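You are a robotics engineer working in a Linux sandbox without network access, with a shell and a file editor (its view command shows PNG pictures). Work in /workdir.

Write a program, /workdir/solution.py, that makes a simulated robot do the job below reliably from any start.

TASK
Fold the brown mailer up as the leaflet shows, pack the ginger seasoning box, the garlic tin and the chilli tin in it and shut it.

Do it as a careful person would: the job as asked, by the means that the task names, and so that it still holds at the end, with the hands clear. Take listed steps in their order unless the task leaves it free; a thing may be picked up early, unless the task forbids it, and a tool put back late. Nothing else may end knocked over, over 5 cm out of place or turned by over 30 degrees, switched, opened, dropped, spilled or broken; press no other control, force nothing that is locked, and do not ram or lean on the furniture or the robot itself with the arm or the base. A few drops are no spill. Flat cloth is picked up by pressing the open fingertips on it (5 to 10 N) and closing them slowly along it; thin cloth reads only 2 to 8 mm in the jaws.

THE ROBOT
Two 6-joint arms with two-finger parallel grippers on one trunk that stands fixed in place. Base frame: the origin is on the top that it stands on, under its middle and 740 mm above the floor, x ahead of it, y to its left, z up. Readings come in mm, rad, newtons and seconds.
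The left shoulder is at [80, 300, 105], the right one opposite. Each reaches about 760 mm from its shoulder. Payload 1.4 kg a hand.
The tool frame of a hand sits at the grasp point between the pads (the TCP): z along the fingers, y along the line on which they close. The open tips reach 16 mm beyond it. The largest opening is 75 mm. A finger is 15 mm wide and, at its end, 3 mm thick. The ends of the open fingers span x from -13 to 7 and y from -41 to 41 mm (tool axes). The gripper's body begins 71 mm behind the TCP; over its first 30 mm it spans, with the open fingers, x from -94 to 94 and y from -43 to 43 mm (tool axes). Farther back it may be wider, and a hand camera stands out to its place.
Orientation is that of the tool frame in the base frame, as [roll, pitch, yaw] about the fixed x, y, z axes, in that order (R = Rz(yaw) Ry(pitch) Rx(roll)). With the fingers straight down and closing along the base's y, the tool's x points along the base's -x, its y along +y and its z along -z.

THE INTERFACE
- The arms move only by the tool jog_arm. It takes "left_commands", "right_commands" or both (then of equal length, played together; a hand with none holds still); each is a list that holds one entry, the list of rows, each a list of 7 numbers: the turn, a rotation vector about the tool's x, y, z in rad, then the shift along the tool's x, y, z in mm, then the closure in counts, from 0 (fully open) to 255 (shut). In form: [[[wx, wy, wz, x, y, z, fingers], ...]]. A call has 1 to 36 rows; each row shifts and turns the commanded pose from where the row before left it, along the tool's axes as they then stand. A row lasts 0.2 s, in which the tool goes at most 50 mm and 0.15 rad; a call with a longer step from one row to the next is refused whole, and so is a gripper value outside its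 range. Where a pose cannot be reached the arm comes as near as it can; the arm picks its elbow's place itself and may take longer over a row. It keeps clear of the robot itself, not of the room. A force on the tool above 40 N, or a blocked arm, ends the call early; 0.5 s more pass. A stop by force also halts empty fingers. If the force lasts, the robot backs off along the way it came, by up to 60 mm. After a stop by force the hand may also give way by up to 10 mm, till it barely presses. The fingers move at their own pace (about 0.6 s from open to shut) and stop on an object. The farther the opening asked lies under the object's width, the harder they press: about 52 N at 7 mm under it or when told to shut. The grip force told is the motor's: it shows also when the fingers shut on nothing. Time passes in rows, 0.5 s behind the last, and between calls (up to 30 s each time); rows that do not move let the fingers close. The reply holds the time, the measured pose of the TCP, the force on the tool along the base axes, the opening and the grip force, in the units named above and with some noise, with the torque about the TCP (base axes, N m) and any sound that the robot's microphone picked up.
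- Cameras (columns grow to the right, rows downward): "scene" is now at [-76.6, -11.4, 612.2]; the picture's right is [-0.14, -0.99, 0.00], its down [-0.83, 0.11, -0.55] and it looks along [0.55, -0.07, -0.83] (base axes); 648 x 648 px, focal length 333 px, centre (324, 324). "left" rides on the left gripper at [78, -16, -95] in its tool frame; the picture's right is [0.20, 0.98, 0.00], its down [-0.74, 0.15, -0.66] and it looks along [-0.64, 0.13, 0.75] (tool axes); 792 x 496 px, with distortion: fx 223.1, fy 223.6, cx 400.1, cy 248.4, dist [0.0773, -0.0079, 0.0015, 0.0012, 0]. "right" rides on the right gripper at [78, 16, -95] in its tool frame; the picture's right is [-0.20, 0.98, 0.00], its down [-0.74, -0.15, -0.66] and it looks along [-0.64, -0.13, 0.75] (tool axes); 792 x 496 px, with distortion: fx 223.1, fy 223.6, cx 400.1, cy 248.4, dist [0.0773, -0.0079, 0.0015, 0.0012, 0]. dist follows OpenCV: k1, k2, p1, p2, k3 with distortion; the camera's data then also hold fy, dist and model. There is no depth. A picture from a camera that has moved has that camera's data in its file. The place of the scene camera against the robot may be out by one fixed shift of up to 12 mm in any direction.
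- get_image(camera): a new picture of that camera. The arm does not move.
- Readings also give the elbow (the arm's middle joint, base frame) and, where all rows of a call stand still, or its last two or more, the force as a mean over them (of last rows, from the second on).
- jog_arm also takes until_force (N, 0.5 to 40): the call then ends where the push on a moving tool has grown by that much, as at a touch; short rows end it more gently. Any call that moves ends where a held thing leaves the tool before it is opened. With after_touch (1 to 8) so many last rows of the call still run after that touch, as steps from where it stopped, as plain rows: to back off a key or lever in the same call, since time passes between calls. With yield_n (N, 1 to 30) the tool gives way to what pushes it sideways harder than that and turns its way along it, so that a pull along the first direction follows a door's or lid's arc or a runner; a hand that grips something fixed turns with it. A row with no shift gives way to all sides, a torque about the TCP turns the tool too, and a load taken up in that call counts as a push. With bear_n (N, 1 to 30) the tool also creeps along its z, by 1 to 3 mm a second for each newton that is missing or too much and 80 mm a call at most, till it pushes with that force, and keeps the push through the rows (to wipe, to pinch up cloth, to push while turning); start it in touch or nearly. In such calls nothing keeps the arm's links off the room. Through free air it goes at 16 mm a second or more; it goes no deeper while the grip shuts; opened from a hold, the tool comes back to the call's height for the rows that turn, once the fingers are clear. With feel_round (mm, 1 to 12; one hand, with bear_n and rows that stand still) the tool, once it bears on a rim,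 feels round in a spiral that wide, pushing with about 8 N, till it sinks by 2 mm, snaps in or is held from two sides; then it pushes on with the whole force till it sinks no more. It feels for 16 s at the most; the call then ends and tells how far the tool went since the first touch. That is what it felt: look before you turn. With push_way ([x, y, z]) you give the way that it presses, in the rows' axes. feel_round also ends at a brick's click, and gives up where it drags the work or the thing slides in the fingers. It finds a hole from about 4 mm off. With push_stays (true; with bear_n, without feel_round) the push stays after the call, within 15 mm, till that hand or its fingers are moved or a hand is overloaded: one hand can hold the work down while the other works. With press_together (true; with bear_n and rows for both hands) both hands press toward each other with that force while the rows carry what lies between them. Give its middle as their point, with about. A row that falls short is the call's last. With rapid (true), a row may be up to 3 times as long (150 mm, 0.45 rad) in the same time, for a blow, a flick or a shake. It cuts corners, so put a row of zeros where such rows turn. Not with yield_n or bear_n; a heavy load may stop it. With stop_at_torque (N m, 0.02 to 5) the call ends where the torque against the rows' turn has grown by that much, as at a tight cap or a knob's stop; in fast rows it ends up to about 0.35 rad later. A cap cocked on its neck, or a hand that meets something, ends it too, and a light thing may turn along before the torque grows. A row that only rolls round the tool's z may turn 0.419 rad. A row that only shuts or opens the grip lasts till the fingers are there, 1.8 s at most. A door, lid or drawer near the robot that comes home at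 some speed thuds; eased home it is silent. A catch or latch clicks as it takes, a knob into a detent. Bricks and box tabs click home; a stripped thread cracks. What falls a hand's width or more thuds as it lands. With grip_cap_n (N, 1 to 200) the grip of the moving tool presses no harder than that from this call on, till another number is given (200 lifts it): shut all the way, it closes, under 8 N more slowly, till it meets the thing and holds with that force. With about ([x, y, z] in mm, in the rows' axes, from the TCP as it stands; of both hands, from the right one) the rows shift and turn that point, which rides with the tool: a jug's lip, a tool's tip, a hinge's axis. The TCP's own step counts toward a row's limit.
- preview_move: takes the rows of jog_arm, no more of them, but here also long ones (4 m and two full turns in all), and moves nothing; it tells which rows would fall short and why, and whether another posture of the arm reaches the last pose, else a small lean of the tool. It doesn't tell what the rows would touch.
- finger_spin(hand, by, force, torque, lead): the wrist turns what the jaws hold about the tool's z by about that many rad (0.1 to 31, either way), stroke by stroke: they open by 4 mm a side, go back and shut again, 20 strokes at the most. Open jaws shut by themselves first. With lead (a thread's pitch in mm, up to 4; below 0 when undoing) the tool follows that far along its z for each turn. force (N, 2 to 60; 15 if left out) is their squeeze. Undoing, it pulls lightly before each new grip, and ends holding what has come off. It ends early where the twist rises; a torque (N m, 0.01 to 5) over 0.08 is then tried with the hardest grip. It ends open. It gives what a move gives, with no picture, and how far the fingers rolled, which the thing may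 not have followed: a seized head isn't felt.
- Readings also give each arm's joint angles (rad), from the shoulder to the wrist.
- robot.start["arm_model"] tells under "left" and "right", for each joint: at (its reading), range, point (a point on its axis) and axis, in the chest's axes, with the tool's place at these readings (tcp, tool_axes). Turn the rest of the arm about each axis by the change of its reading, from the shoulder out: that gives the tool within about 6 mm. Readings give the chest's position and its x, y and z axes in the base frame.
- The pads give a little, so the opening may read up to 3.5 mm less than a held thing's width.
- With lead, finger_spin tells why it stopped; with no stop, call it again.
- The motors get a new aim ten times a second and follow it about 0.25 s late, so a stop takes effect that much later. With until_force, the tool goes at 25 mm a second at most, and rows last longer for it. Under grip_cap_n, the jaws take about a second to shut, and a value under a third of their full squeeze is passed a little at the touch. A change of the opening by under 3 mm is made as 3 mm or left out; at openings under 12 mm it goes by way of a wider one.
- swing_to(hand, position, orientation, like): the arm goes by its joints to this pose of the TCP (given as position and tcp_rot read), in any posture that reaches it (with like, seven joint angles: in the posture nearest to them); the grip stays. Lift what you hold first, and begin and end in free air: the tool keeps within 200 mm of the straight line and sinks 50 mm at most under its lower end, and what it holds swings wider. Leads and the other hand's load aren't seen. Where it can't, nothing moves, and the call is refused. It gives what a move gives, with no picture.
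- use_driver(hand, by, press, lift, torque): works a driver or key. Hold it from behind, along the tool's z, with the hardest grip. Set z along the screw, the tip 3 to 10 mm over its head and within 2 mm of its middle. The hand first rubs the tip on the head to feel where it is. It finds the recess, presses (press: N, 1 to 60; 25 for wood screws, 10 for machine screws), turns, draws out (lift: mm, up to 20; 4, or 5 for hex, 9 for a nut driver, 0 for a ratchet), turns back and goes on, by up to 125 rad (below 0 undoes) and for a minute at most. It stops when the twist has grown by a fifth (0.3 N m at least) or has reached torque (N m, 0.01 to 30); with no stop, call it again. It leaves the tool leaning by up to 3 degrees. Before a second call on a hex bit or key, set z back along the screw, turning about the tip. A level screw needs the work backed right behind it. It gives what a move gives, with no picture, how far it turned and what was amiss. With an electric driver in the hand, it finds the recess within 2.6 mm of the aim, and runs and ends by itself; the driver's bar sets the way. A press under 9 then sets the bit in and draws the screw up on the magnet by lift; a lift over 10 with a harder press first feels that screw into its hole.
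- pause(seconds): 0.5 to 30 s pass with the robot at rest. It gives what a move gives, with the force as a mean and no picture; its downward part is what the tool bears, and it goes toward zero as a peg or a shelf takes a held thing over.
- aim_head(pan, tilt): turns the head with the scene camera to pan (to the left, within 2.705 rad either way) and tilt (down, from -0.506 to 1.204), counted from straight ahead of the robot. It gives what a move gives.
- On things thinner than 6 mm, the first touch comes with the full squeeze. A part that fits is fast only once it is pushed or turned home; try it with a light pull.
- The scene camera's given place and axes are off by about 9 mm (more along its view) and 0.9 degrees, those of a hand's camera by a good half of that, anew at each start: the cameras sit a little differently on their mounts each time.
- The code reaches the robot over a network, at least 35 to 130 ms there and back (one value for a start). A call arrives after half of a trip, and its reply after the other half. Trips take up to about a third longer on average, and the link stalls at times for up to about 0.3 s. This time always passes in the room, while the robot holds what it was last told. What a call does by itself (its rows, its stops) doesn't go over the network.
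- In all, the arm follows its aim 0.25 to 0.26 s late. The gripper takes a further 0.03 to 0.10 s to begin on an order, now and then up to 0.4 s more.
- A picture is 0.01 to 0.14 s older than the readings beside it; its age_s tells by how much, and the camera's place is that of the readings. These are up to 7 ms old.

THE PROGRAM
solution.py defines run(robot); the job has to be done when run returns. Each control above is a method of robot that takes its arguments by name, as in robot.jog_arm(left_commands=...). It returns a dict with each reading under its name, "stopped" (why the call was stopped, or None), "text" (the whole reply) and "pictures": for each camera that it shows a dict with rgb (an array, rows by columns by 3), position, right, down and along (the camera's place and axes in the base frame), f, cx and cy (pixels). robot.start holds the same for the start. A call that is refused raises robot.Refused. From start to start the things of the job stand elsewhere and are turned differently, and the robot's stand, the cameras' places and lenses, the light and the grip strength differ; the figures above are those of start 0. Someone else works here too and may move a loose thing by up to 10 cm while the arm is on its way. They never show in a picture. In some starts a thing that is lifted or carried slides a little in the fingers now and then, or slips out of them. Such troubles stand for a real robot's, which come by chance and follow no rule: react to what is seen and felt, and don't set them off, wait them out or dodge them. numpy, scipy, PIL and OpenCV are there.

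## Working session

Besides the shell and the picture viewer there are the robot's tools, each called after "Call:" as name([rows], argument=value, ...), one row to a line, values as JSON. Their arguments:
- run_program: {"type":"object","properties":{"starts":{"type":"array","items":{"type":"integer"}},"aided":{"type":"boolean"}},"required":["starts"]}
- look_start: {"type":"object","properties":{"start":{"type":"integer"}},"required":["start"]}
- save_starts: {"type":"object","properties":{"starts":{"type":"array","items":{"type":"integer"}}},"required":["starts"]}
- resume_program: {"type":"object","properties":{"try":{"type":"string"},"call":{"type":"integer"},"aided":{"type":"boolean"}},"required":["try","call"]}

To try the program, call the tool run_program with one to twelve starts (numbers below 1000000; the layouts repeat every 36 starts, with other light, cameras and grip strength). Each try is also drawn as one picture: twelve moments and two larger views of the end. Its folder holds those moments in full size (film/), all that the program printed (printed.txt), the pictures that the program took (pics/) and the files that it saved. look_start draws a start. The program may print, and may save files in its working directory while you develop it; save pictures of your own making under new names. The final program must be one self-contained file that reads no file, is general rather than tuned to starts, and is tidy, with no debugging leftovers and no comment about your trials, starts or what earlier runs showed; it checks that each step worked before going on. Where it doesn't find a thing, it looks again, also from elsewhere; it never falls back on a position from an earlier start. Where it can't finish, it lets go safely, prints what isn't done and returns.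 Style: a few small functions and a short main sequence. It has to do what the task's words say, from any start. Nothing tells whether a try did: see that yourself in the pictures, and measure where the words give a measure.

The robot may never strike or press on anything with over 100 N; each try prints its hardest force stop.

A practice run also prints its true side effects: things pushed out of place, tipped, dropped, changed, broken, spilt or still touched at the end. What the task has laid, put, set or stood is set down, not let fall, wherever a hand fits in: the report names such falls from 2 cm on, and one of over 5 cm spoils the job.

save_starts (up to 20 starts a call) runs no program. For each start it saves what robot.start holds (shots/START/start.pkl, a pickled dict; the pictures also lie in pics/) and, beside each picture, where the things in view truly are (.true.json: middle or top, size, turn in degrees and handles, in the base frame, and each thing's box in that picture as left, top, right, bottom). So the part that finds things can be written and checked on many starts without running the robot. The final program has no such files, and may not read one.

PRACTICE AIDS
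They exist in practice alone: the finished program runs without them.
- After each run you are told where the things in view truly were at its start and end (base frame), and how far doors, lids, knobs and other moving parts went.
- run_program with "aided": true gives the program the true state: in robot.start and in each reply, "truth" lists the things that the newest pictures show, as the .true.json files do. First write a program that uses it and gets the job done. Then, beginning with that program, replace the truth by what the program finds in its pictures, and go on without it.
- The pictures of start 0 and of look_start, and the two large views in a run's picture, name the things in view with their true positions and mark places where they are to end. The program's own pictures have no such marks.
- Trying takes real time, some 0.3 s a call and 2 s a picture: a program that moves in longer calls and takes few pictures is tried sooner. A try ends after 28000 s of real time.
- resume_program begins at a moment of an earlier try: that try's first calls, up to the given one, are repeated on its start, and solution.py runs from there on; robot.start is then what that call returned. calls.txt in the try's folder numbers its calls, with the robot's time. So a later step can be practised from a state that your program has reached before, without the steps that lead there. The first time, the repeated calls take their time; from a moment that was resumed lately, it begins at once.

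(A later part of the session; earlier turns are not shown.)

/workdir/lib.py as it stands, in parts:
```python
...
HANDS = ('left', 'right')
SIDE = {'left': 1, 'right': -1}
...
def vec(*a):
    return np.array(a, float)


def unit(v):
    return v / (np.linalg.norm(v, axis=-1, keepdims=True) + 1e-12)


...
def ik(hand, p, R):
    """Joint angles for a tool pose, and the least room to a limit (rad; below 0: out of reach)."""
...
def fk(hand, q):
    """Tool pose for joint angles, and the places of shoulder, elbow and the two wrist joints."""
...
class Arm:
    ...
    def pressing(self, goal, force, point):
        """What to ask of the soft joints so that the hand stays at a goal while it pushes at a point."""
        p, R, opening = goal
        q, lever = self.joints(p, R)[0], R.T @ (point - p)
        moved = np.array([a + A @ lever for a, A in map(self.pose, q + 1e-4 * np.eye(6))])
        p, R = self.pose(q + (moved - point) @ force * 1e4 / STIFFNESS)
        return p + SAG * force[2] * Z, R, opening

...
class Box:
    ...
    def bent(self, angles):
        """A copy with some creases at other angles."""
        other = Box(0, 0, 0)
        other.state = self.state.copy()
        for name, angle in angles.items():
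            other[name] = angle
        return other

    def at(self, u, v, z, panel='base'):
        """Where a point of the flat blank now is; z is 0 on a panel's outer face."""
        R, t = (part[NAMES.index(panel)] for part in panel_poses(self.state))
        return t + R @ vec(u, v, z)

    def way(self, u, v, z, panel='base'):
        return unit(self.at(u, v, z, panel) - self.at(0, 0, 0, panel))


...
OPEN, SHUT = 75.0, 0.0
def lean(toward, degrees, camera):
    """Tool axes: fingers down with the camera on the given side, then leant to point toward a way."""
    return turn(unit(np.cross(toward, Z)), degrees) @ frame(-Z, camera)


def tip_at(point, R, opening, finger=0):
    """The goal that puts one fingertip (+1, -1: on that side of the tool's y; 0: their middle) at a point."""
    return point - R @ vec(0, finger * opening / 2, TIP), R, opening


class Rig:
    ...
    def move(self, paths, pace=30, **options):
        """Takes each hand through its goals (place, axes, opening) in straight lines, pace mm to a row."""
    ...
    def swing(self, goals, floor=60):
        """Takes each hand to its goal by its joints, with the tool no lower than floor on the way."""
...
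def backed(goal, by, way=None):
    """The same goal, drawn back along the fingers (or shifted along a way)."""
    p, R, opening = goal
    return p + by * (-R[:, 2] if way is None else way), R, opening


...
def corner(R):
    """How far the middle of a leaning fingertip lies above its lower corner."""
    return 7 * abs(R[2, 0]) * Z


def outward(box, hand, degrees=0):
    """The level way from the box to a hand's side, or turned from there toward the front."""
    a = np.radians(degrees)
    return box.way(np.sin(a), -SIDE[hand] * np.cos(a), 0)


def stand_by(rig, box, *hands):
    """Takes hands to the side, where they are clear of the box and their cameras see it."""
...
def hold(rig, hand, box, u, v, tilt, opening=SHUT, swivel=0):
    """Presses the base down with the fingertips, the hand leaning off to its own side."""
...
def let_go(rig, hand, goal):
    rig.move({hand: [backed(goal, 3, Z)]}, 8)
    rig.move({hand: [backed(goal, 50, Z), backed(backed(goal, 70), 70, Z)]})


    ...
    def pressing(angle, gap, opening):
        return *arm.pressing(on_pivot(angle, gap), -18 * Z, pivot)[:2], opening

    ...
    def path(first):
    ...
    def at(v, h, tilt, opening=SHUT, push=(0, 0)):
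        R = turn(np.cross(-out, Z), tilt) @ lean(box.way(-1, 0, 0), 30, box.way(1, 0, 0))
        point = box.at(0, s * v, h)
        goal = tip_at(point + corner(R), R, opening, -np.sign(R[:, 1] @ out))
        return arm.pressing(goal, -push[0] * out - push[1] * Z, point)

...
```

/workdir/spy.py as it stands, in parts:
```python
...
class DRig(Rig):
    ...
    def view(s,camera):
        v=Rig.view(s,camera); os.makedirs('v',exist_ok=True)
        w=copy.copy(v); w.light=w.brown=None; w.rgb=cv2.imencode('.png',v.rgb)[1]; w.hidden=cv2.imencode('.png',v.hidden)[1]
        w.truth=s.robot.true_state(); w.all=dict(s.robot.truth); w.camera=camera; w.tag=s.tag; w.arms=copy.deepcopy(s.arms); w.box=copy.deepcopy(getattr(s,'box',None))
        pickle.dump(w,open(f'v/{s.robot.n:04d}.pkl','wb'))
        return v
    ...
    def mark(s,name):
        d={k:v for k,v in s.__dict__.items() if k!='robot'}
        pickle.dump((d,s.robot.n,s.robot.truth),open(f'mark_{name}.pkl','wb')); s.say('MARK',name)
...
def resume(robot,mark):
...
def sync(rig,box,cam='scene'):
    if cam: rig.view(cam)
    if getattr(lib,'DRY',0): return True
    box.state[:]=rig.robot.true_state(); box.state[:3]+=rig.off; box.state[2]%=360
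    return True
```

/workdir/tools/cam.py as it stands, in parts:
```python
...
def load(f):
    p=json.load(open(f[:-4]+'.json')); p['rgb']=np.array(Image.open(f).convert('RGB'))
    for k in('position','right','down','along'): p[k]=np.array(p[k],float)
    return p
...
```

Call:
run_program(starts=[20,56,21,57], aided=true)

```text
start 20: the program ran to its end; ended at 31 s after 261 calls; force stops 0; side effects: none; picture: runs/023_start20/film.png
truly, at the start (base frame, mm): brown mailer middle [246.0, 115.0, 2.0], turned 105.0 degrees; ginger seasoning box middle [297.0, 403.0, 17.0], turned 33.0 degrees; brown mailer inside top [243.0, 114.0, 3.0], turned 105.0 degrees; garlic tin middle [248.0, 478.0, 17.0], turned 33.0 degrees; chilli tin middle [199.0, 553.0, 17.0], turned 33.0 degrees; brown mailer right front ear middle [300.0, 253.0, 2.0], turned to -0.0 degrees (shut 90.0, open 0.0); brown mailer front wall middle [331.0, 137.0, 2.0], turned to 0.0 degrees (shut 90.0, open 0.0); brown mailer right outer wall middle [213.0, 241.0, 2.0], turned to -0.0 degrees (shut 90.0, open 0.0); brown mailer right wall top middle [204.0, 274.0, 2.0], turned to 0.0 degrees (shut 90.0, open 0.0); brown mailer right inner wall middle [196.0, 307.0, 2.0], turned to 0.0 degrees (shut 90.0, open 0.0); white prep board middle [248.0, 478.0, 4.0], turned 33.0 degrees; brown mailer left inner wall middle [297.0, -78.0, 2.0], turned to 0.0 degrees (shut 90.0, open 0.0); brown mailer left wall top middle [288.0, -44.0, 2.0], turned to 0.0 degrees (shut 90.0, open 0.0); brown mailer left front ear middle [361.0, 21.0, 2.0], turned to -0.0 degrees (shut 90.0, open 0.0); brown mailer right back ear middle [132.0, 209.0, 2.0], turned to 0.0 degrees (shut 90.0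, open 0.0); brown mailer left outer wall middle [280.0, -11.0, 2.0], turned to -0.0 degrees (shut 90.0, open 0.0)
truly, at the end (base frame, mm): brown mailer middle [246.0, 115.0, 2.0], turned 105.0 degrees; ginger seasoning box middle [297.0, 403.0, 17.0], turned 33.0 degrees; brown mailer inside top [243.0, 114.0, 3.0], turned 105.0 degrees; garlic tin middle [248.0, 478.0, 17.0], turned 33.0 degrees; chilli tin middle [199.0, 553.0, 17.0], turned 33.0 degrees; brown mailer right front ear middle [300.0, 253.0, 2.0], turned to -0.0 degrees (shut 90.0, open 0.0); brown mailer right wall top middle [204.0, 274.0, 2.0], turned to 0.0 degrees (shut 90.0, open 0.0); brown mailer right inner wall middle [196.0, 307.0, 2.0], turned to 0.0 degrees (shut 90.0, open 0.0); brown mailer right outer wall middle [213.0, 241.0, 2.0], turned to -0.0 degrees (shut 90.0, open 0.0); brown mailer front wall middle [331.0, 137.0, 2.0], turned to 0.0 degrees (shut 90.0, open 0.0); white prep board middle [248.0, 478.0, 4.0], turned 33.0 degrees; brown mailer right back ear middle [132.0, 209.0, 2.0], turned to 0.0 degrees (shut 90.0, open 0.0); brown mailer left inner wall middle [297.0, -78.0, 2.0], turned to 0.0 degrees (shut 90.0, open 0.0); brown mailer back wall middle [161.0, 92.0, 2.0], turned to -0.0 degrees (shut 90.0, open 0.0); brown mailer left wall top middle [288.0, -44.0, 2.0], turned to 0.0 degrees (shut 90.0, open 0.0); brown mailer right lid wing middle [49.0, 177.0, 2.0], turned to 0.0 degrees (shut 90.0, open 0.0)
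truly, parts that move: brown mailer right front ear turns from 90 (shut) to 0 (open) degrees: -0 at the start, -0 to -0 on the way, -0 at the end; brown mailer front wall turns from 90 (shut) to 0 (open) degrees: 0 at the start, 0 to 0 on the way, 0 at the end; brown mailer right outer wall turns from 90 (shut) to 0 (open) degrees: -0 at the start, -0 to -0 on the way, -0 at the end; brown mailer right wall top turns from 90 (shut) to 0 (open) degrees: 0 at the start, 0 to 0 on the way, 0 at the end; brown mailer right inner wall turns from 90 (shut) to 0 (open) degrees: 0 at the start, 0 to 0 on the way, 0 at the end; brown mailer left inner wall turns from 90 (shut) to 0 (open) degrees: 0 at the start, 0 to 0 on the way, 0 at the end; brown mailer left wall top turns from 90 (shut) to 0 (open) degrees: 0 at the start, 0 to 0 on the way, 0 at the end; brown mailer left front ear turns from 90 (shut) to 0 (open) degrees: -0 at the start, -0 to -0 on the way, -0 at the end
260 88.90016913414001

start 56: the program ran to its end; ended at 16 s after 261 calls; force stops 0; side effects: none; picture: runs/023_start56/film.png
truly, at the start (base frame, mm): brown mailer middle [246.0, 115.0, 2.0], turned 105.0 degrees; ginger seasoning box middle [297.0, 403.0, 17.0], turned 33.0 degrees; brown mailer inside top [243.0, 114.0, 3.0], turned 105.0 degrees; garlic tin middle [248.0, 478.0, 17.0], turned 33.0 degrees; chilli tin middle [199.0, 553.0, 17.0], turned 33.0 degrees; brown mailer right front ear middle [300.0, 253.0, 2.0], turned to -0.0 degrees (shut 90.0, open 0.0); brown mailer front wall middle [331.0, 137.0, 2.0], turned to 0.0 degrees (shut 90.0, open 0.0); brown mailer right outer wall middle [213.0, 241.0, 2.0], turned to -0.0 degrees (shut 90.0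, open 0.0); brown mailer right wall top middle [204.0, 274.0, 2.0], turned to 0.0 degrees (shut 90.0, open 0.0); brown mailer right inner wall middle [196.0, 307.0, 2.0], turned to 0.0 degrees (shut 90.0, open 0.0); white prep board middle [248.0, 478.0, 4.0], turned 33.0 degrees; brown mailer left inner wall middle [297.0, -78.0, 2.0], turned to 0.0 degrees (shut 90.0, open 0.0); brown mailer left wall top middle [288.0, -44.0, 2.0], turned to 0.0 degrees (shut 90.0, open 0.0); brown mailer left front ear middle [361.0, 21.0, 2.0], turned to -0.0 degrees (shut 90.0, open 0.0); brown mailer right back ear middle [132.0, 209.0, 2.0], turned to 0.0 degrees (shut 90.0, open 0.0); brown mailer left outer wall middle [280.0, -11.0, 2.0], turned to -0.0 degrees (shut 90.0, open 0.0)
truly, at the end (base frame, mm): brown mailer middle [246.0, 115.0, 2.0], turned 105.0 degrees; ginger seasoning box middle [297.0, 403.0, 17.0], turned 33.0 degrees; brown mailer inside top [243.0, 114.0, 3.0], turned 105.0 degrees; garlic tin middle [248.0, 478.0, 17.0], turned 33.0 degrees; chilli tin middle [199.0, 553.0, 17.0], turned 33.0 degrees; brown mailer right front ear middle [300.0, 253.0, 2.0], turned to -0.0 degrees (shut 90.0, open 0.0); brown mailer right wall top middle [204.0, 274.0, 2.0], turned to 0.0 degrees (shut 90.0, open 0.0); brown mailer right inner wall middle [196.0, 307.0, 2.0], turned to 0.0 degrees (shut 90.0, open 0.0); brown mailer right outer wall middle [213.0, 241.0, 2.0], turned to -0.0 degrees (shut 90.0, open 0.0); brown mailer front wall middle [331.0, 137.0, 2.0], turned to 0.0 degrees (shut 90.0, open 0.0); white prep board middle [248.0, 478.0, 4.0], turned 33.0 degrees; brown mailer right back ear middle [132.0, 209.0, 2.0], turned to 0.0 degrees (shut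 90.0, open 0.0); brown mailer left inner wall middle [297.0, -78.0, 2.0], turned to 0.0 degrees (shut 90.0, open 0.0); brown mailer back wall middle [161.0, 92.0, 2.0], turned to -0.0 degrees (shut 90.0, open 0.0); brown mailer left wall top middle [288.0, -44.0, 2.0], turned to 0.0 degrees (shut 90.0, open 0.0); brown mailer right lid wing middle [49.0, 177.0, 2.0], turned to 0.0 degrees (shut 90.0, open 0.0)
truly, parts that move: brown mailer right front ear turns from 90 (shut) to 0 (open) degrees: -0 at the start, -0 to -0 on the way, -0 at the end; brown mailer front wall turns from 90 (shut) to 0 (open) degrees: 0 at the start, 0 to 0 on the way, 0 at the end; brown mailer right outer wall turns from 90 (shut) to 0 (open) degrees: -0 at the start, -0 to -0 on the way, -0 at the end; brown mailer right wall top turns from 90 (shut) to 0 (open) degrees: 0 at the start, 0 to 0 on the way, 0 at the end; brown mailer right inner wall turns from 90 (shut) to 0 (open) degrees: 0 at the start, 0 to 0 on the way, 0 at the end; brown mailer left inner wall turns from 90 (shut) to 0 (open) degrees: 0 at the start, 0 to 0 on the way, 0 at the end; brown mailer left wall top turns from 90 (shut) to 0 (open) degrees: 0 at the start, 0 to 0 on the way, 0 at the end; brown mailer left front ear turns from 90 (shut) to 0 (open) degrees: -0 at the start, -0 to -0 on the way, -0 at the end
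260 77.21958446502686

start 21: the program ran to its end; ended at 24 s after 261 calls; force stops 0; side effects: none; picture: runs/023_start21/film.png
truly, at the start (base frame, mm): brown mailer middle [212.0, 38.0, 2.0], turned 127.0 degrees; ginger seasoning box middle [291.0, 302.0, 17.0], turned 28.0 degrees; brown mailer inside top [209.0, 35.0, 3.0], turned 127.0 degrees; garlic tin middle [249.0, 382.0, 17.0], turned 28.0 degrees; chilli tin middle [207.0, 462.0, 17.0], turned 28.0 degrees; white prep board middle [249.0, 382.0, 4.0], turned 28.0 degrees; brown mailer left inner wall middle [332.0, -122.0, 2.0], turned to 0.0 degrees (shut 90.0, open 0.0); brown mailer right front ear middle [209.0, 186.0, 2.0], turned to -0.0 degrees (shut 90.0, open 0.0); brown mailer left wall top middle [311.0, -94.0, 2.0], turned to 0.0 degrees (shut 90.0, open 0.0); brown mailer front wall middle [282.0, 90.0, 2.0], turned to 0.0 degrees (shut 90.0, open 0.0); brown mailer left outer wall middle [290.0, -66.0, 2.0], turned to -0.0 degrees (shut 90.0, open 0.0); brown mailer left back ear middle [215.0, -110.0, 2.0], turned to 0.0 degrees (shut 90.0, open 0.0); brown mailer left front ear middle [354.0, -6.0, 2.0], turned to -0.0 degrees (shut 90.0, open 0.0); brown mailer left lid wing middle [139.0, -156.0, 2.0], turned to 0.0 degrees (shut 90.0, open 0.0); brown mailer right outer wall middle [134.0, 141.0, 2.0], turned to -0.0 degrees (shut 90.0, open 0.0); brown mailer right wall top middle [113.0, 169.0, 2.0], turned to 0.0 degrees (shut 90.0, open 0.0)
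truly, at the end (base frame, mm): brown mailer middle [212.0, 38.0, 2.0], turned 127.0 degrees; ginger seasoning box middle [291.0, 302.0, 17.0], turned 28.0 degrees; brown mailer inside top [209.0, 35.0, 3.0], turned 127.0 degrees; garlic tin middle [249.0, 382.0, 17.0], turned 28.0 degrees; chilli tin middle [207.0, 462.0, 17.0], turned 28.0 degrees; white prep board middle [249.0, 382.0, 4.0], turned 28.0 degrees; brown mailer right front ear middle [209.0, 186.0, 2.0], turned to -0.0 degrees (shut 90.0, open 0.0); brown mailer left inner wall middle [332.0, -122.0, 2.0], turned to 0.0 degrees (shut 90.0, open 0.0); brown mailer front wall middle [282.0, 90.0, 2.0], turned to 0.0 degrees (shut 90.0, open 0.0); brown mailer left back ear middle [215.0, -110.0, 2.0], turned to 0.0 degrees (shut 90.0, open 0.0); brown mailer left wall top middle [311.0, -94.0, 2.0], turned to 0.0 degrees (shut 90.0, open 0.0); brown mailer left lid wing middle [139.0, -156.0, 2.0], turned to 0.0 degrees (shut 90.0, open 0.0); brown mailer right wall top middle [113.0, 169.0, 2.0], turned to 0.0 degrees (shut 90.0, open 0.0); brown mailer right outer wall middle [134.0, 141.0, 2.0], turned to -0.0 degrees (shut 90.0, open 0.0); brown mailer right inner wall middle [93.0, 197.0, 2.0], turned to 0.0 degrees (shut 90.0, open 0.0); brown mailer left outer wall middle [290.0, -66.0, 2.0], turned to -0.0 degrees (shut 90.0, open 0.0)
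truly, parts that move: brown mailer left inner wall turns from 90 (shut) to 0 (open) degrees: 0 at the start, 0 to 0 on the way, 0 at the end; brown mailer right front ear turns from 90 (shut) to 0 (open) degrees: -0 at the start, -0 to -0 on the way, -0 at the end; brown mailer left wall top turns from 90 (shut) to 0 (open) degrees: 0 at the start, 0 to 0 on the way, 0 at the end; brown mailer front wall turns from 90 (shut) to 0 (open) degrees: 0 at the start, 0 to 0 on the way, 0 at the end; brown mailer left outer wall turns from 90 (shut) to 0 (open) degrees: -0 at the start, -0 to -0 on the way, -0 at the end; brown mailer left back ear turns from 90 (shut) to 0 (open) degrees: 0 at the start, 0 to 0 on the way, 0 at the end; brown mailer left front ear turns from 90 (shut) to 0 (open) degrees: -0 at the start, -0 to -0 on the way, -0 at the end; brown mailer left lid wing turns from 90 (shut) to 0 (open) degrees: 0 at the start, 0 to 0 on the way, 0 at the end
260 113.90996432304382

start 57: the program ran to its end; ended at 29 s after 261 calls; force stops 0; side effects: none; picture: runs/023_start57/film.png
truly, at the start (base frame, mm): brown mailer middle [212.0, 38.0, 2.0], turned 127.0 degrees; ginger seasoning box middle [291.0, 302.0, 17.0], turned 28.0 degrees; brown mailer inside top [209.0, 35.0, 3.0], turned 127.0 degrees; garlic tin middle [249.0, 382.0, 17.0], turned 28.0 degrees; chilli tin middle [207.0, 462.0, 17.0], turned 28.0 degrees; white prep board middle [249.0, 382.0, 4.0], turned 28.0 degrees; brown mailer left inner wall middle [332.0, -122.0, 2.0], turned to 0.0 degrees (shut 90.0, open 0.0); brown mailer right front ear middle [209.0, 186.0, 2.0], turned to -0.0 degrees (shut 90.0, open 0.0); brown mailer left wall top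 middle [311.0, -94.0, 2.0], turned to 0.0 degrees (shut 90.0, open 0.0); brown mailer front wall middle [282.0, 90.0, 2.0], turned to 0.0 degrees (shut 90.0, open 0.0); brown mailer left outer wall middle [290.0, -66.0, 2.0], turned to -0.0 degrees (shut 90.0, open 0.0); brown mailer left back ear middle [215.0, -110.0, 2.0], turned to 0.0 degrees (shut 90.0, open 0.0); brown mailer left front ear middle [354.0, -6.0, 2.0], turned to -0.0 degrees (shut 90.0, open 0.0); brown mailer left lid wing middle [139.0, -156.0, 2.0], turned to 0.0 degrees (shut 90.0, open 0.0); brown mailer right outer wall middle [134.0, 141.0, 2.0], turned to -0.0 degrees (shut 90.0, open 0.0); brown mailer right wall top middle [113.0, 169.0, 2.0], turned to 0.0 degrees (shut 90.0, open 0.0)
truly, at the end (base frame, mm): brown mailer middle [212.0, 38.0, 2.0], turned 127.0 degrees; ginger seasoning box middle [291.0, 302.0, 17.0], turned 28.0 degrees; brown mailer inside top [209.0, 35.0, 3.0], turned 127.0 degrees; garlic tin middle [249.0, 382.0, 17.0], turned 28.0 degrees; chilli tin middle [207.0, 462.0, 17.0], turned 28.0 degrees; white prep board middle [249.0, 382.0, 4.0], turned 28.0 degrees; brown mailer right front ear middle [209.0, 186.0, 2.0], turned to -0.0 degrees (shut 90.0, open 0.0); brown mailer left inner wall middle [332.0, -122.0, 2.0], turned to 0.0 degrees (shut 90.0, open 0.0); brown mailer front wall middle [282.0, 90.0, 2.0], turned to 0.0 degrees (shut 90.0, open 0.0); brown mailer left back ear middle [215.0, -110.0, 2.0], turned to 0.0 degrees (shut 90.0, open 0.0); brown mailer left wall top middle [311.0, -94.0, 2.0], turned to 0.0 degrees (shut 90.0, open 0.0); brown mailer left lid wing middle [139.0, -156.0, 2.0], turned to 0.0 degrees (shut 90.0, open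 0.0); brown mailer right wall top middle [113.0, 169.0, 2.0], turned to 0.0 degrees (shut 90.0, open 0.0); brown mailer right outer wall middle [134.0, 141.0, 2.0], turned to -0.0 degrees (shut 90.0, open 0.0); brown mailer right inner wall middle [93.0, 197.0, 2.0], turned to 0.0 degrees (shut 90.0, open 0.0); brown mailer left outer wall middle [290.0, -66.0, 2.0], turned to -0.0 degrees (shut 90.0, open 0.0)
truly, parts that move: brown mailer left inner wall turns from 90 (shut) to 0 (open) degrees: 0 at the start, 0 to 0 on the way, 0 at the end; brown mailer right front ear turns from 90 (shut) to 0 (open) degrees: -0 at the start, -0 to -0 on the way, -0 at the end; brown mailer left wall top turns from 90 (shut) to 0 (open) degrees: 0 at the start, 0 to 0 on the way, 0 at the end; brown mailer front wall turns from 90 (shut) to 0 (open) degrees: 0 at the start, 0 to 0 on the way, 0 at the end; brown mailer left outer wall turns from 90 (shut) to 0 (open) degrees: -0 at the start, -0 to -0 on the way, -0 at the end; brown mailer left back ear turns from 90 (shut) to 0 (open) degrees: 0 at the start, 0 to 0 on the way, 0 at the end; brown mailer left front ear turns from 90 (shut) to 0 (open) degrees: -0 at the start, -0 to -0 on the way, -0 at the end; brown mailer left lid wing turns from 90 (shut) to 0 (open) degrees: 0 at the start, 0 to 0 on the way, 0 at the end
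260 122.36396026611328
```

```bash
cd /workdir; python3 - <<'E'
import pickle,re,collections
D={s:pickle.load(open(f'runs/023_start{s}/prev.pkl','rb')) for s in(20,56,21,57)}
for s in(20,21):
    for d in D[s][:4]: print(s,d[0],len(d[1][d[0]]),repr(d[3][:420]))
c=collections.Counter(re.sub(r'[\d.]+','#',m) for s in D for d in D[s] for m in re.findall(r"\(row \d+: ([^;]*);",d[3]))
print(c)
E
```

```text
20 left 36 "left hand would fall short: row 32, 33, 34, 35, 36 (row 32: the arm would meet the robot's body; short by 7.0 mm and 0.0 rad; no clear posture reaches the last pose from here)"
20 right 36 "right hand would fall short: row 36 (row 36: the arm would meet the robot's body; short by 11.0 mm and 0.0 rad; no clear posture reaches the last pose from here; it does with the tool turned by [-0.192, 0.175, -0.017] rad about the base axes)"
20 right 36 'every row is in reach'
20 right 36 'every row is in reach'
21 right 36 'right hand would fall short: row 30, 31, 32, 33, 34, 35, 36 (row 30: the arm would meet the other arm; short by 6.0 mm and 0.0 rad; another posture of the arm reaches the last pose)'
21 left 36 'every row is in reach'
21 right 33 'every row is in reach'
21 left 36 'left hand would fall short: row 33, 34, 35, 36 (row 33: the arm would meet the other arm; short by 10.0 mm and 0.0 rad; another posture of the arm reaches the last pose)'
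Counter({"the arm would meet the robot's body": 283, 'the arm would meet the other arm': 282, 'joint # at its end (# is at the shoulder)': 2})
```

```bash
cd /workdir; cat > cal/selfc.py <<'E'
import sys,pickle,re; sys.path.insert(0,'/workdir')
from lib import *
from scipy.optimize import least_squares
np.set_printoptions(precision=0,suppress=True,linewidth=200)
D={s:pickle.load(open(f'/workdir/runs/023_start{s}/prev.pkl','rb')) for s in(20,56,21,57)}
def samples(keys,why):
    S=[]
    for s in keys:
        for h,P,g,r in D[s]:
            n=len(P[h]); m=re.findall(r'\(row (\d+): ([^;]*);',r)
            if m:
                k=min(int(a) for a,_ in m)
                if k==1 or any(why not in b for a,b in m if int(a)==k): continue
                idx=[(k-1,-1),(k-2,1)]+[(j,2) for j in range(k-6,0,-5)]
            elif r.startswith('every'): idx=[(j,2) for j in range(n-1,0,-4)][:4]
            else: continue
            for j,l in idx: S.append((l,h,{a:b[j] for a,b in P.items()},g))
    return S
def parts(h,p,R):
    q=ik(h,p,R)[0]; sh,el,pi,wr=fk(h,q)[2]; M=np.diag([1,SIDE[h],1])
    return p@M,M@R@M,np.array([sh,el,pi,wr])@M
if __name__=='__main__':
    S=[s for s in samples((20,56),'body') if s[0]==-1]; print(len(S))
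    rows=[]
    for l,h,P,g in S:
        p,R,J=parts(h,*P[h]); pts=dict(tip=p+R@vec(0,0,16),cam=p+R@vec(78,-16,-95),body=p+R@vec(-80,0,-75),body2=p+R@vec(0,0,-75),wr=J[3],pi=J[2])
        best=min((np.hypot(*(v-o)[:2]),k,on,v[2]) for k,v in pts.items() for on,o in(('base',vec(60,300,0)),('mast',vec(0,0,0))))
        rows.append(best)
    import collections
    for key in sorted({r[1:3] for r in rows}):
        a=np.array([(r[0],r[3]) for r in rows if r[1:3]==key]); a=a[a[:,1].argsort()]; print(key,len(a),np.percentile(a[:,0],[0,25,50,75,100])); print('   ',' '.join(f'{d:.0f}@{z:.0f}' for d,z in a[::max(1,len(a)//16)]))
E
python3 cal/selfc.py
```

```text
267
('body', 'base') 9 [ 88. 117. 123. 125. 127.]
    123@71 88@87 122@89 123@90 127@93 127@118 117@130 125@144 115@154
('body', 'mast') 9 [ 23.  54.  65.  80. 101.]
    54@84 90@103 77@103 101@119 80@123 34@133 23@134 60@141 65@187
('body2', 'base') 13 [ 97. 112. 118. 123. 131.]
    128@94 97@95 112@96 119@97 115@99 125@124 121@125 131@127 99@130 123@134 118@147 117@154 102@191
('body2', 'mast') 1 [94. 94. 94. 94. 94.]
    94@100
('cam', 'base') 107 [ 15.  63.  76.  86. 124.]
    112@16 86@78 86@102 70@115 102@120 92@123 82@129 82@135 53@148 72@151 84@155 62@162 76@166 53@170 38@180 55@191 49@194 15@209
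('cam', 'mast') 18 [ 10.  27.  35.  57. 186.]
    186@30 47@69 59@82 44@93 50@98 37@99 29@104 32@114 27@120 87@122 27@123 95@129 128@131 26@141 20@143 20@155 15@178 10@193
('pi', 'base') 65 [  4.  31.  58.  95. 122.]
    45@214 32@234 109@241 28@251 60@258 30@270 69@273 111@277 48@281 73@290 114@297 86@305 26@311 98@319 95@323 49@329 42@377
('pi', 'mast') 18 [43. 50. 66. 75. 99.]
    72@139 99@197 67@207 43@208 48@209 66@214 46@216 50@224 75@235 73@238 66@259 78@259 64@261 50@264 82@284 85@285 51@290 49@292
('tip', 'base') 13 [ 76. 102. 111. 119. 130.]
    105@15 130@23 111@42 111@46 129@47 122@51 76@52 102@56 117@66 111@74 101@76 119@81 99@84
('wr', 'base') 2 [ 99. 106. 113. 121. 128.]
    128@219 99@263
('wr', 'mast') 12 [13. 40. 53. 71. 86.]
    52@124 52@149 31@175 86@181 42@187 81@187 69@192 54@194 34@195 13@203 64@216 76@251
```

```bash
cd /workdir; cat > cal/selfc2.py <<'E'
from selfc import *
A=samples((20,56),'body'); B=samples((21,57),'other arm')
def pack(S,who):
    T=[parts(h if who else OTHER[h],*P[h if who else OTHER[h]]) for l,h,P,g in S]
    return [np.array([t[i] for t in T]) for i in range(3)]
a=pack(A,1); la=np.array([s[0] for s in A]); ga=np.array([s[3] for s in A])
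b=pack(B,1); c=pack(B,0); lb=np.array([s[0] for s in B])
H0=np.array([(-5,0,-5,22),(-40,0,-45,40),(-60,0,-80,45),(-10,0,-80,45),(78,-16,-95,25),(25,-8,-110,20),(-44,0,-125,35),(-44,0,-166,40)],float)
def balls(T,H,x):
    p,R,J=T; C=p[:,None]+np.einsum('nij,kj->nki',R,H[:,:3]); link=unit(J[:,3]-J[:,2]); ac=unit(np.cross(Z,J[:,2]-J[:,0]*1)); up=np.cross(link,ac)
    E=[J[:,2],J[:,3]+up*x[1],J[:,1]*.33+J[:,2]*.67,J[:,1]*.67+J[:,2]*.33,J[:,1]]
    return np.concatenate([C,np.stack(E,1)],1),np.r_[H[:,3],x[0],x[2],x[3],x[3],x[3]]
def seg(C,a,b):
    d=b-a; t=np.clip(((C-a)*d).sum(-1)/(d*d).sum(-1),0,1); return np.linalg.norm(C-a-t[...,None]*d,axis=-1)
x0=np.r_[H0.ravel(),40,50,35,35, 60,100,55, 0,0,-40,30, 40,0,50]
def model(x):
    H=x[:32].reshape(8,4); y=x[32:36]; bx,bh,br,m0,mh,m1,mr,ur,fx,fr=x[36:]
    C,r=balls(a,H,y); n=10
    d=[(seg(C[:,:n],vec(bx,300,-50),vec(bx,300,bh))-r[:n]-br).min(1),(seg(C,vec(m0,0,mh),vec(m1,0,400))-r-mr).min(1),
       (seg(C[:,:8],a[2][:,None,0],a[2][:,None,1])-r[:8]-ur).min(1),(np.linalg.norm(C-vec(fx,0,0),axis=-1)-r-fr).min(1)]
    Cb,_=balls(b,H,y); Cc,_=balls(c,H,y); Cc=Cc*(1,-1,1)
    return np.array(d),(np.linalg.norm(Cb[:,:,None]-Cc[:,None],axis=-1)-r[:,None]-r).min((1,2))
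def res(x):
    d,e=model(x); d=d.min(0); f=lambda d,l:np.where(l==-1,d+4,np.where(l==1,d-4,np.minimum(d-5,0)))
    return np.r_[f(d,la)/5,f(e,lb)/5,(x-x0)/25]
s=least_squares(res,x0,loss='soft_l1',max_nfev=60,x_scale=10); x=s.x
print(x[:32].reshape(8,4)); print(x[32:]); d,e=model(x)
for nm,dd,l in(('body',d.min(0),la),('hands',e,lb)):
    print(nm,'bad',np.percentile(dd[l==-1],[0,5,50,95,99,100]),'ok',np.percentile(dd[l==1],[0,5,50,95,100]))
print(np.bincount(d[:,la==-1].argmin(0))); pickle.dump(x,open('/workdir/cal/selfc.pkl','wb'))
E
cd cal; time python3 selfc2.py
```

```text
[[  -1.  -65.  -47.    3.]
 [ -96.   28.  -26.    5.]
 [ -88.  -59.  -62.    7.]
 [ -13.   52.  -62.   19.]
 [  83.  -19. -111.   12.]
 [  22.    7. -108.   -1.]
 [ -39.  -34. -112.   10.]
 [ -48.    3. -160.   36.]]
[  51.   66.   35.   39.  -10.  -13.  145.   35.    8. -118.   23.   49.  -18.   79.]
body bad [-32. -14.  -3.  12.  26.  81.] ok [-25.  -7.   3.  17.  86.]
hands bad [-19. -12.  -3.   8.  19.  26.] ok [-12.  -5.   4.  14.  31.]
[ 36  46 178   7]
real	1m28.726s
user	1m20.928s
sys	0m12.030s
```

```bash
cd /workdir; tail -32 runs/020_start20/log.txt | cut -c1-150; grep -n "press" runs/018_start2*/log.txt | cut -c1-150 | head -30
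```

```text
#143 t=288    free | T(203,4,2)182 fr=55
#150 t=299 held 110 (-1,3,0) | T(208,6,2)183 t1 fr=108
   TEXT ["left hand out of reach, approached as far as the arm can: row 16 (row 16: the arm would meet the robot's body; short by 21.0 mm and 0.017 ra
#151 carry L(141,30,16) e(41,0,-51) F(1,2,-1) g33 STOP out of reach | T(203,4,2)182 fr=58
#151 t=303    free | T(203,4,2)182 fr=58
#158 t=314 held 130 (-2,2,2) | T(208,6,2)183 fr=129
   TEXT ["left hand out of reach, approached as far as the arm can: row 22 (row 22: the arm would meet the robot's body; short by 17.0 mm and 0.0 rad)
#159 carry L(109,32,54) e(7,1,-15) F(0,1,-1) g40 STOP out of reach | T(198,5,2)182 fr=59
#159 t=319    free | T(198,5,2)182 fr=59
#160 hold L(227,37,88) e(-2,6,0) F(0,-1,0) g36  | T(258,5,2)178 fr=63
#161 hold L(223,39,12) e(-5,8,-2) F(0,-1,1) g36  | T(257,5,2)178 fr=57
#162 hold L(228,33,7) e(-1,-7,11) F(-2,7,18) g36  | T(261,-2,2)177 fr=57
#163 over R(160,-12,98) e(-2,-1,-1) F(0,-1,1) g0  | T(261,-3,2)177 fr=57
#164 over R(158,-16,28) e(-4,-4,-1) F(1,1,1) g0  | T(261,-3,2)177 fr=57
#165 over R(201,-15,50) e(-7,-1,-1) F(-4,-1,0) g0  | T(277,8,2)188 fr=71
#166 over R(208,-15,49) e(-23,-1,3) F(-6,-2,9) g0  | T(280,12,2)191 fr=73
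#167 over R(216,-14,48) e(-40,0,8) F(-11,-6,21) g0  | T(285,16,2)194 fr=75
#168 over R(217,-14,45) e(-49,1,12) F(-12,-9,29) g0  | T(285,17,2)195 fr=76
#169 over R(214,-13,39) e(-56,4,16) F(-13,-8,34) g0  | T(285,17,2)195 fr=76
#170 over R(162,-11,99) e(0,1,0) F(1,0,-2) g0  | T(285,17,2)195 fr=66
#171 over R(199,-22,105) e(1,0,0) F(-1,-1,-1) g0  | T(285,17,2)195 fr=66
#172 over R(196,-25,33) e(-2,-3,-1) F(0,0,1) g0  | T(285,17,2)195 fr=66
#173 over R(224,-17,48) e(-13,-6,-3) F(-6,-2,-3) g0  | T(289,22,2)200 fr=77
#174 over R(226,-17,47) e(-40,-15,1) F(-11,-7,13) g0  | T(290,23,2)201 fr=77
#175 over R(228,-15,44) e(-58,-26,5) F(-14,-14,25) g0  | T(290,23,2)201 fr=80
#176 over R(223,-15,49) e(-70,-37,18) F(0,-3,11) g0 STOP stopped in row 3 (right hand): the force on the tool passed  | T(290,23,2)201 fr=81
#177 over R(225,-13,49) e(-74,-36,26) F(0,-3,10) g0 STOP stopped in row 6 (right hand): the force on the tool passed  | T(291,25,2)202 fr=82
#178 over R(223,-11,49) e(-78,-36,34) F(-1,-6,11) g0 STOP stopped in row 6 (right hand): the force on the tool passed  | T(291,25,2)202 fr=82
#179 over R(223,-10,48) e(-80,-35,40) F(1,-6,13) g0 STOP stopped in row 5 (right hand): the force on the tool passed  | T(291,26,2)202 fr=82
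#180 over R(222,-9,48) e(-80,-34,46) F(0,-6,14) g0 STOP stopped in row 6 (right hand): the force on the tool passed  | T(291,26,2)202 fr=82
#181 over R(200,-22,99) e(2,0,-6) F(0,1,-1) g0  | T(299,30,2)208 fr=68
#181 t=358 MARK end | T(299,30,2)208 fr=68
runs/018_start20/log.txt:35:#94 press L(194,49,80) e(0,0,0) F(1,1,0) g47  | T(266,5,2)179 fr=62
runs/018_start20/log.txt:36:#95 press L(193,53,11) e(-2,4,1) F(0,-1,0) g47  | T(266,5,2)179 fr=62
runs/018_start20/log.txt:37:#96 press L(196,46,8) e(1,-3,-2) F(1,0,2) g47  | T(266,5,2)179 fr=62
runs/018_start20/log.txt:38:#97 press L(196,45,9) e(1,-4,-1) F(0,1,-1) g47  | T(266,5,2)179 fr=62
runs/018_start20/log.txt:39:#98 press L(195,49,9) e(0,0,-1) F(0,0,-1) g47  | T(266,5,2)179 fr=62
runs/018_start20/log.txt:40:#99 press L(214,49,10) e(2,0,0) F(-1,0,0) g2  | T(270,6,2)180 fr=89
runs/018_start20/log.txt:41:#100 press L(220,49,8) e(5,0,-1) F(-2,1,1) g2  | T(273,3,2)181 fr=126
runs/018_start20/log.txt:42:#101 press L(269,49,28) e(0,0,-1) F(1,-1,0) g44  | T(329,6,16)180 t14 fr=67 ba=-2
runs/018_start20/log.txt:43:#102 press L(277,49,18) e(1,1,0) F(0,-1,0) g44  | T(328,6,11)180 t9 fr=67 ba=-2
runs/018_start20/log.txt:44:#103 t=224 pressed (0,-1,0) (0,0,1) | T(328,6,11)180 t9 fr=67 ba=-2
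runs/018_start20/log.txt:45:#104 press L(243,47,92) e(3,-2,1) F(1,0,-1) g44  | T(320,7,21)184 t15 fr=61 ba=-2
runs/018_start20/log.txt:47:#106 press L(312,301,290) e(1,1,1) F(0,0,-2) g75  | T(317,7,2)184 fr=61 ba=-2
runs/018_start23/log.txt:43:#100 press L(150,51,77) e(-1,-2,-3) F(-1,1,1) g47  | T(220,5,2)179 fr=64
runs/018_start23/log.txt:44:#101 press L(146,56,9) e(-5,4,-1) F(0,1,2) g47  | T(220,5,2)179 fr=64
runs/018_start23/log.txt:45:#102 press L(152,49,8) e(1,-3,-2) F(0,0,0) g47  | T(220,5,2)179 fr=64
runs/018_start23/log.txt:46:#103 press L(153,48,9) e(3,-4,-1) F(0,0,-1) g47  | T(220,5,2)179 fr=64
runs/018_start23/log.txt:47:#104 press L(152,53,10) e(1,0,0) F(0,-1,0) g47  | T(220,5,2)179 fr=64
runs/018_start23/log.txt:48:#105 press L(167,54,9) e(-1,2,-1) F(-2,2,0) g2  | T(222,4,2)178 fr=90
runs/018_start23/log.txt:49:#106 press L(172,54,8) e(1,2,-1) F(-2,2,1) g2  | T(224,4,2)179 fr=126
runs/018_start23/log.txt:50:#107 press L(224,49,26) e(-1,-2,-2) F(2,-2,-1) g45  | T(282,1,16)178 t14 fr=67 ba=-2
runs/018_start23/log.txt:51:#108 press L(232,51,1) e(-2,1,0) F(-2,1,9) g45  | T(283,1,2)178 fr=72 ba=-2
runs/018_start23/log.txt:52:#109 t=243 pressed (-2,1,9) (-2,1,8) | T(283,1,2)178 fr=72 ba=-2
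runs/018_start23/log.txt:53:#110 press L(196,47,89) e(1,-4,-2) F(1,0,-1) g45  | T(274,2,24)183 t19 fr=61 ba=-2
runs/018_start23/log.txt:55:#112 press L(311,300,291) e(0,0,2) F(-1,0,-2) g75  | T(272,3,2)182 fr=61 ba=-2
```

```bash
cd /workdir
cat > solution.py <<'E'
import sys; sys.path.insert(0,'/workdir')
from spy import *
@guarded
def run(robot):
    rig=resume(robot,f'/workdir/runs/021_start20/mark_back.pkl'); box=rig.box; rig.loud=False; sync(rig,box)
    holder = hold(rig, 'right', box, -25, 62, 32); rig.loud=True; rig.tag='over'
    out = outward(box, 'left'); R = lean(-out, 32, out)
    def on_wall(angle, push=0):
        state = box.bent({'front': angle}); point = state.at(106, -50, -3, 'front')
        return rig.arms['left'].pressing(tip_at(point + corner(R), R, SHUT), push * state.way(0, 0, 1, 'front'), point)
    start = box['front'] - 25
    rig.swing({'left': backed(on_wall(start), 80, Z)})
    rig.move({'left': [on_wall(a, a / 40) for a in np.linspace(start, 140, 8)]}, 18, hold=1); rig.view('scene')
    for a in (150,158,165,172,178): rig.move({'left':[on_wall(a,5)]},10,hold=1)
    rig.view('scene')
    rig.move({'left': [on_wall(a) for a in np.linspace(160, 70, 6)] + [backed(on_wall(70), 80, Z)]})
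    let_go(rig, 'right', holder); stand_by(rig,box,*HANDS); sync(rig,box); rig.mark('front')
E
python3 tools/dry.py 20 | tail -5
```

```text
dry time 26
```

Call:
resume_program(try="021_start20", call=164, aided=true)

```text
start 20: the program ran to its end; ended at 390 s after 18 calls; force stops 0; side effects: none; picture: runs/024_start20/film.png
truly, at the start (base frame, mm): brown mailer middle [246.0, 115.0, 2.0], turned 105.0 degrees; ginger seasoning box middle [297.0, 403.0, 17.0], turned 33.0 degrees; brown mailer inside top [243.0, 114.0, 3.0], turned 105.0 degrees; garlic tin middle [248.0, 478.0, 17.0], turned 33.0 degrees; chilli tin middle [199.0, 553.0, 17.0], turned 33.0 degrees; brown mailer right front ear middle [300.0, 253.0, 2.0], turned to -0.0 degrees (shut 90.0, open 0.0); brown mailer front wall middle [331.0, 137.0, 2.0], turned to 0.0 degrees (shut 90.0, open 0.0); brown mailer right outer wall middle [213.0, 241.0, 2.0], turned to -0.0 degrees (shut 90.0, open 0.0); brown mailer right wall top middle [204.0, 274.0, 2.0], turned to 0.0 degrees (shut 90.0, open 0.0); brown mailer right inner wall middle [196.0, 307.0, 2.0], turned to 0.0 degrees (shut 90.0, open 0.0); white prep board middle [248.0, 478.0, 4.0], turned 33.0 degrees; brown mailer left inner wall middle [297.0, -78.0, 2.0], turned to 0.0 degrees (shut 90.0, open 0.0); brown mailer left wall top middle [288.0, -44.0, 2.0], turned to 0.0 degrees (shut 90.0, open 0.0); brown mailer left front ear middle [361.0, 21.0, 2.0], turned to -0.0 degrees (shut 90.0, open 0.0); brown mailer right back ear middle [132.0, 209.0, 2.0], turned to 0.0 degrees (shut 90.0, open 0.0); brown mailer left outer wall middle [280.0, -11.0, 2.0], turned to -0.0 degrees (shut 90.0, open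 0.0)
truly, at the end (base frame, mm): brown mailer middle [275.0, 4.0, 2.0], turned -89.0 degrees; ginger seasoning box middle [300.0, 404.0, 17.0], turned 34.0 degrees; brown mailer inside top [279.0, 4.0, 3.0], turned -89.0 degrees; garlic tin middle [250.0, 479.0, 17.0], turned 34.0 degrees; chilli tin middle [200.0, 554.0, 17.0], turned 34.0 degrees; brown mailer left inner wall middle [270.0, 202.0, 8.0], turned to 11.1 degrees (shut 90.0, open 0.0); brown mailer right inner wall middle [280.0, -195.0, 7.0], turned to 10.3 degrees (shut 90.0, open 0.0); brown mailer left wall top middle [271.0, 168.0, 2.0], turned to -0.1 degrees (shut 90.0, open 0.0); brown mailer left front ear middle [208.0, 121.0, 31.0], turned to -11.0 degrees (shut 90.0, open 0.0); brown mailer right wall top middle [279.0, -161.0, 2.0], turned to -0.4 degrees (shut 90.0, open 0.0); brown mailer right front ear middle [214.0, -118.0, 31.0], turned to -11.0 degrees (shut 90.0, open 0.0); brown mailer left lid wing middle [375.0, 116.0, 111.0], turned to -0.6 degrees (shut 90.0, open 0.0); brown mailer left outer wall middle [272.0, 133.0, 2.0], turned to 0.2 degrees (shut 90.0, open 0.0); brown mailer right lid wing middle [380.0, -104.0, 111.0], turned to -0.5 degrees (shut 90.0, open 0.0); brown mailer right outer wall middle [279.0, -126.0, 2.0], turned to 0.1 degrees (shut 90.0, open 0.0); brown mailer left back ear middle [340.0, 125.0, 29.0], turned to -0.0 degrees (shut 90.0, open 0.0)
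truly, parts that move: brown mailer right front ear turns from 90 (shut) to 0 (open) degrees: -0 at the start, -28.6 to -0 on the way, -11 at the end; brown mailer front wall turns from 90 (shut) to 0 (open) degrees: 0 at the start, 0 to 147 on the way, 83.9 at the end; brown mailer right outer wall turns from 90 (shut) to 0 (open) degrees: -0 at the start, -0.1 to 0.1 on the way, 0.1 at the end; brown mailer right wall top turns from 90 (shut) to 0 (open) degrees: 0 at the start, -1.5 to 1.2 on the way, -0.4 at the end; brown mailer right inner wall turns from 90 (shut) to 0 (open) degrees: 0 at the start, -0.1 to 33.2 on the way, 10.3 at the end; brown mailer left inner wall turns from 90 (shut) to 0 (open) degrees: 0 at the start, -0.1 to 34 on the way, 11.1 at the end; brown mailer left wall top turns from 90 (shut) to 0 (open) degrees: 0 at the start, -0.5 to 1.8 on the way, -0.1 at the end; brown mailer left front ear turns from 90 (shut) to 0 (open) degrees: -0 at the start, -28.6 to -0 on the way, -11 at the end
```

```bash
cd /workdir; cut -c1-210 runs/024_start20/log.txt; python3 tools/v.py -c 170 200 470 450 -k 2 -n 2 24_20:170,176
```

```text
#169 over L(170,41,111) e(1,0,0) F(0,0,1) g0  | T(270,1,2)184 fr=61 ba=69 in+=10 in-?11
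#170 over L(245,46,40) e(-6,-4,1) F(-4,2,4) g0  | T(271,2,2)184 fr=135 ba=69 in+?10 in-?11
#172 over L(244,46,33) e(-12,-7,2) F(-5,0,8) g0  | T(271,2,2)184 fr=139 ba=69 fe+=-8 in+=10 fe-=-8 in-?11
#173 over L(241,45,28) e(-16,-9,4) F(-5,0,11) g0  | T(271,2,2)184 fr=142 ba=69 fe+=-14 in+=10 fe-=-14 in-?11
#174 over L(239,44,24) e(-18,-10,6) F(-6,1,15) g0  | T(271,2,2)184 fr=144 ba=69 fe+=-19 in+=10 fe-=-19 in-?11
#175 over L(239,44,20) e(-17,-10,8) F(-7,3,21) g0  | T(271,2,2)184 fr=147 ba=69 fe+=-27 in+=10 fe-=-27 in-?11
#176 over L(232,40,16) e(-23,-14,9) F(-9,4,23) g0  | T(271,2,2)184 fr=147 ba=69 fe+=-29 in+=10 fe-=-29 in-?11
#178 over L(194,38,130) e(4,-5,0) F(0,0,-1) g0  | T(275,4,2)181 fr=84 ba=67 fe+=-11 in+=10 fe-=-11 in-?11
#179 over R(301,-59,9) e(0,1,0) F(0,0,-2) g0  | T(275,4,2)181 fr=84 ba=67 fe+=-11 in+=10 fe-=-11 in-?11
#180 over R(310,-95,137) e(6,2,1) F(0,0,0) g0  | T(275,4,2)181 fr=84 ba=67 fe+=-11 in+=10 fe-=-11 in-?11
#181 over L(241,268,155) e(-1,0,0) F(0,0,-2) g75 R(242,-269,154) e(1,0,0) F(1,0,0) g75  | T(275,4,2)181 fr?84 ba?67 fe+=-11 in+=10 fe-=-11 in-=11
#182 t=390 MARK front | T(275,4,2)181 fr?84 ba?67 fe+=-11 in+=10 fe-=-11 in-=11Traceback (most recent call last):
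  File "/workdir/tools/v.py", line 16, in <module>
    v=load_view(f'{d[0]}/v/{int(c):04d}.pkl'); v.rgb=(255*(v.rgb/255)**gamma).astype(np.uint8); st={'n':None,'t':v.truth,'b':v.box.state if v.box else None}[ov]
  File "/workdir/spy.py", line 63, in load_view
    w=pickle.load(open(f,'rb')); hid=cv2.imdecode(w.hidden,0)
                  ~~~~^^^^^^^^
FileNotFoundError: [Errno 2] No such file or directory: '/workdir/runs/024_start20/v/0170.pkl'
```

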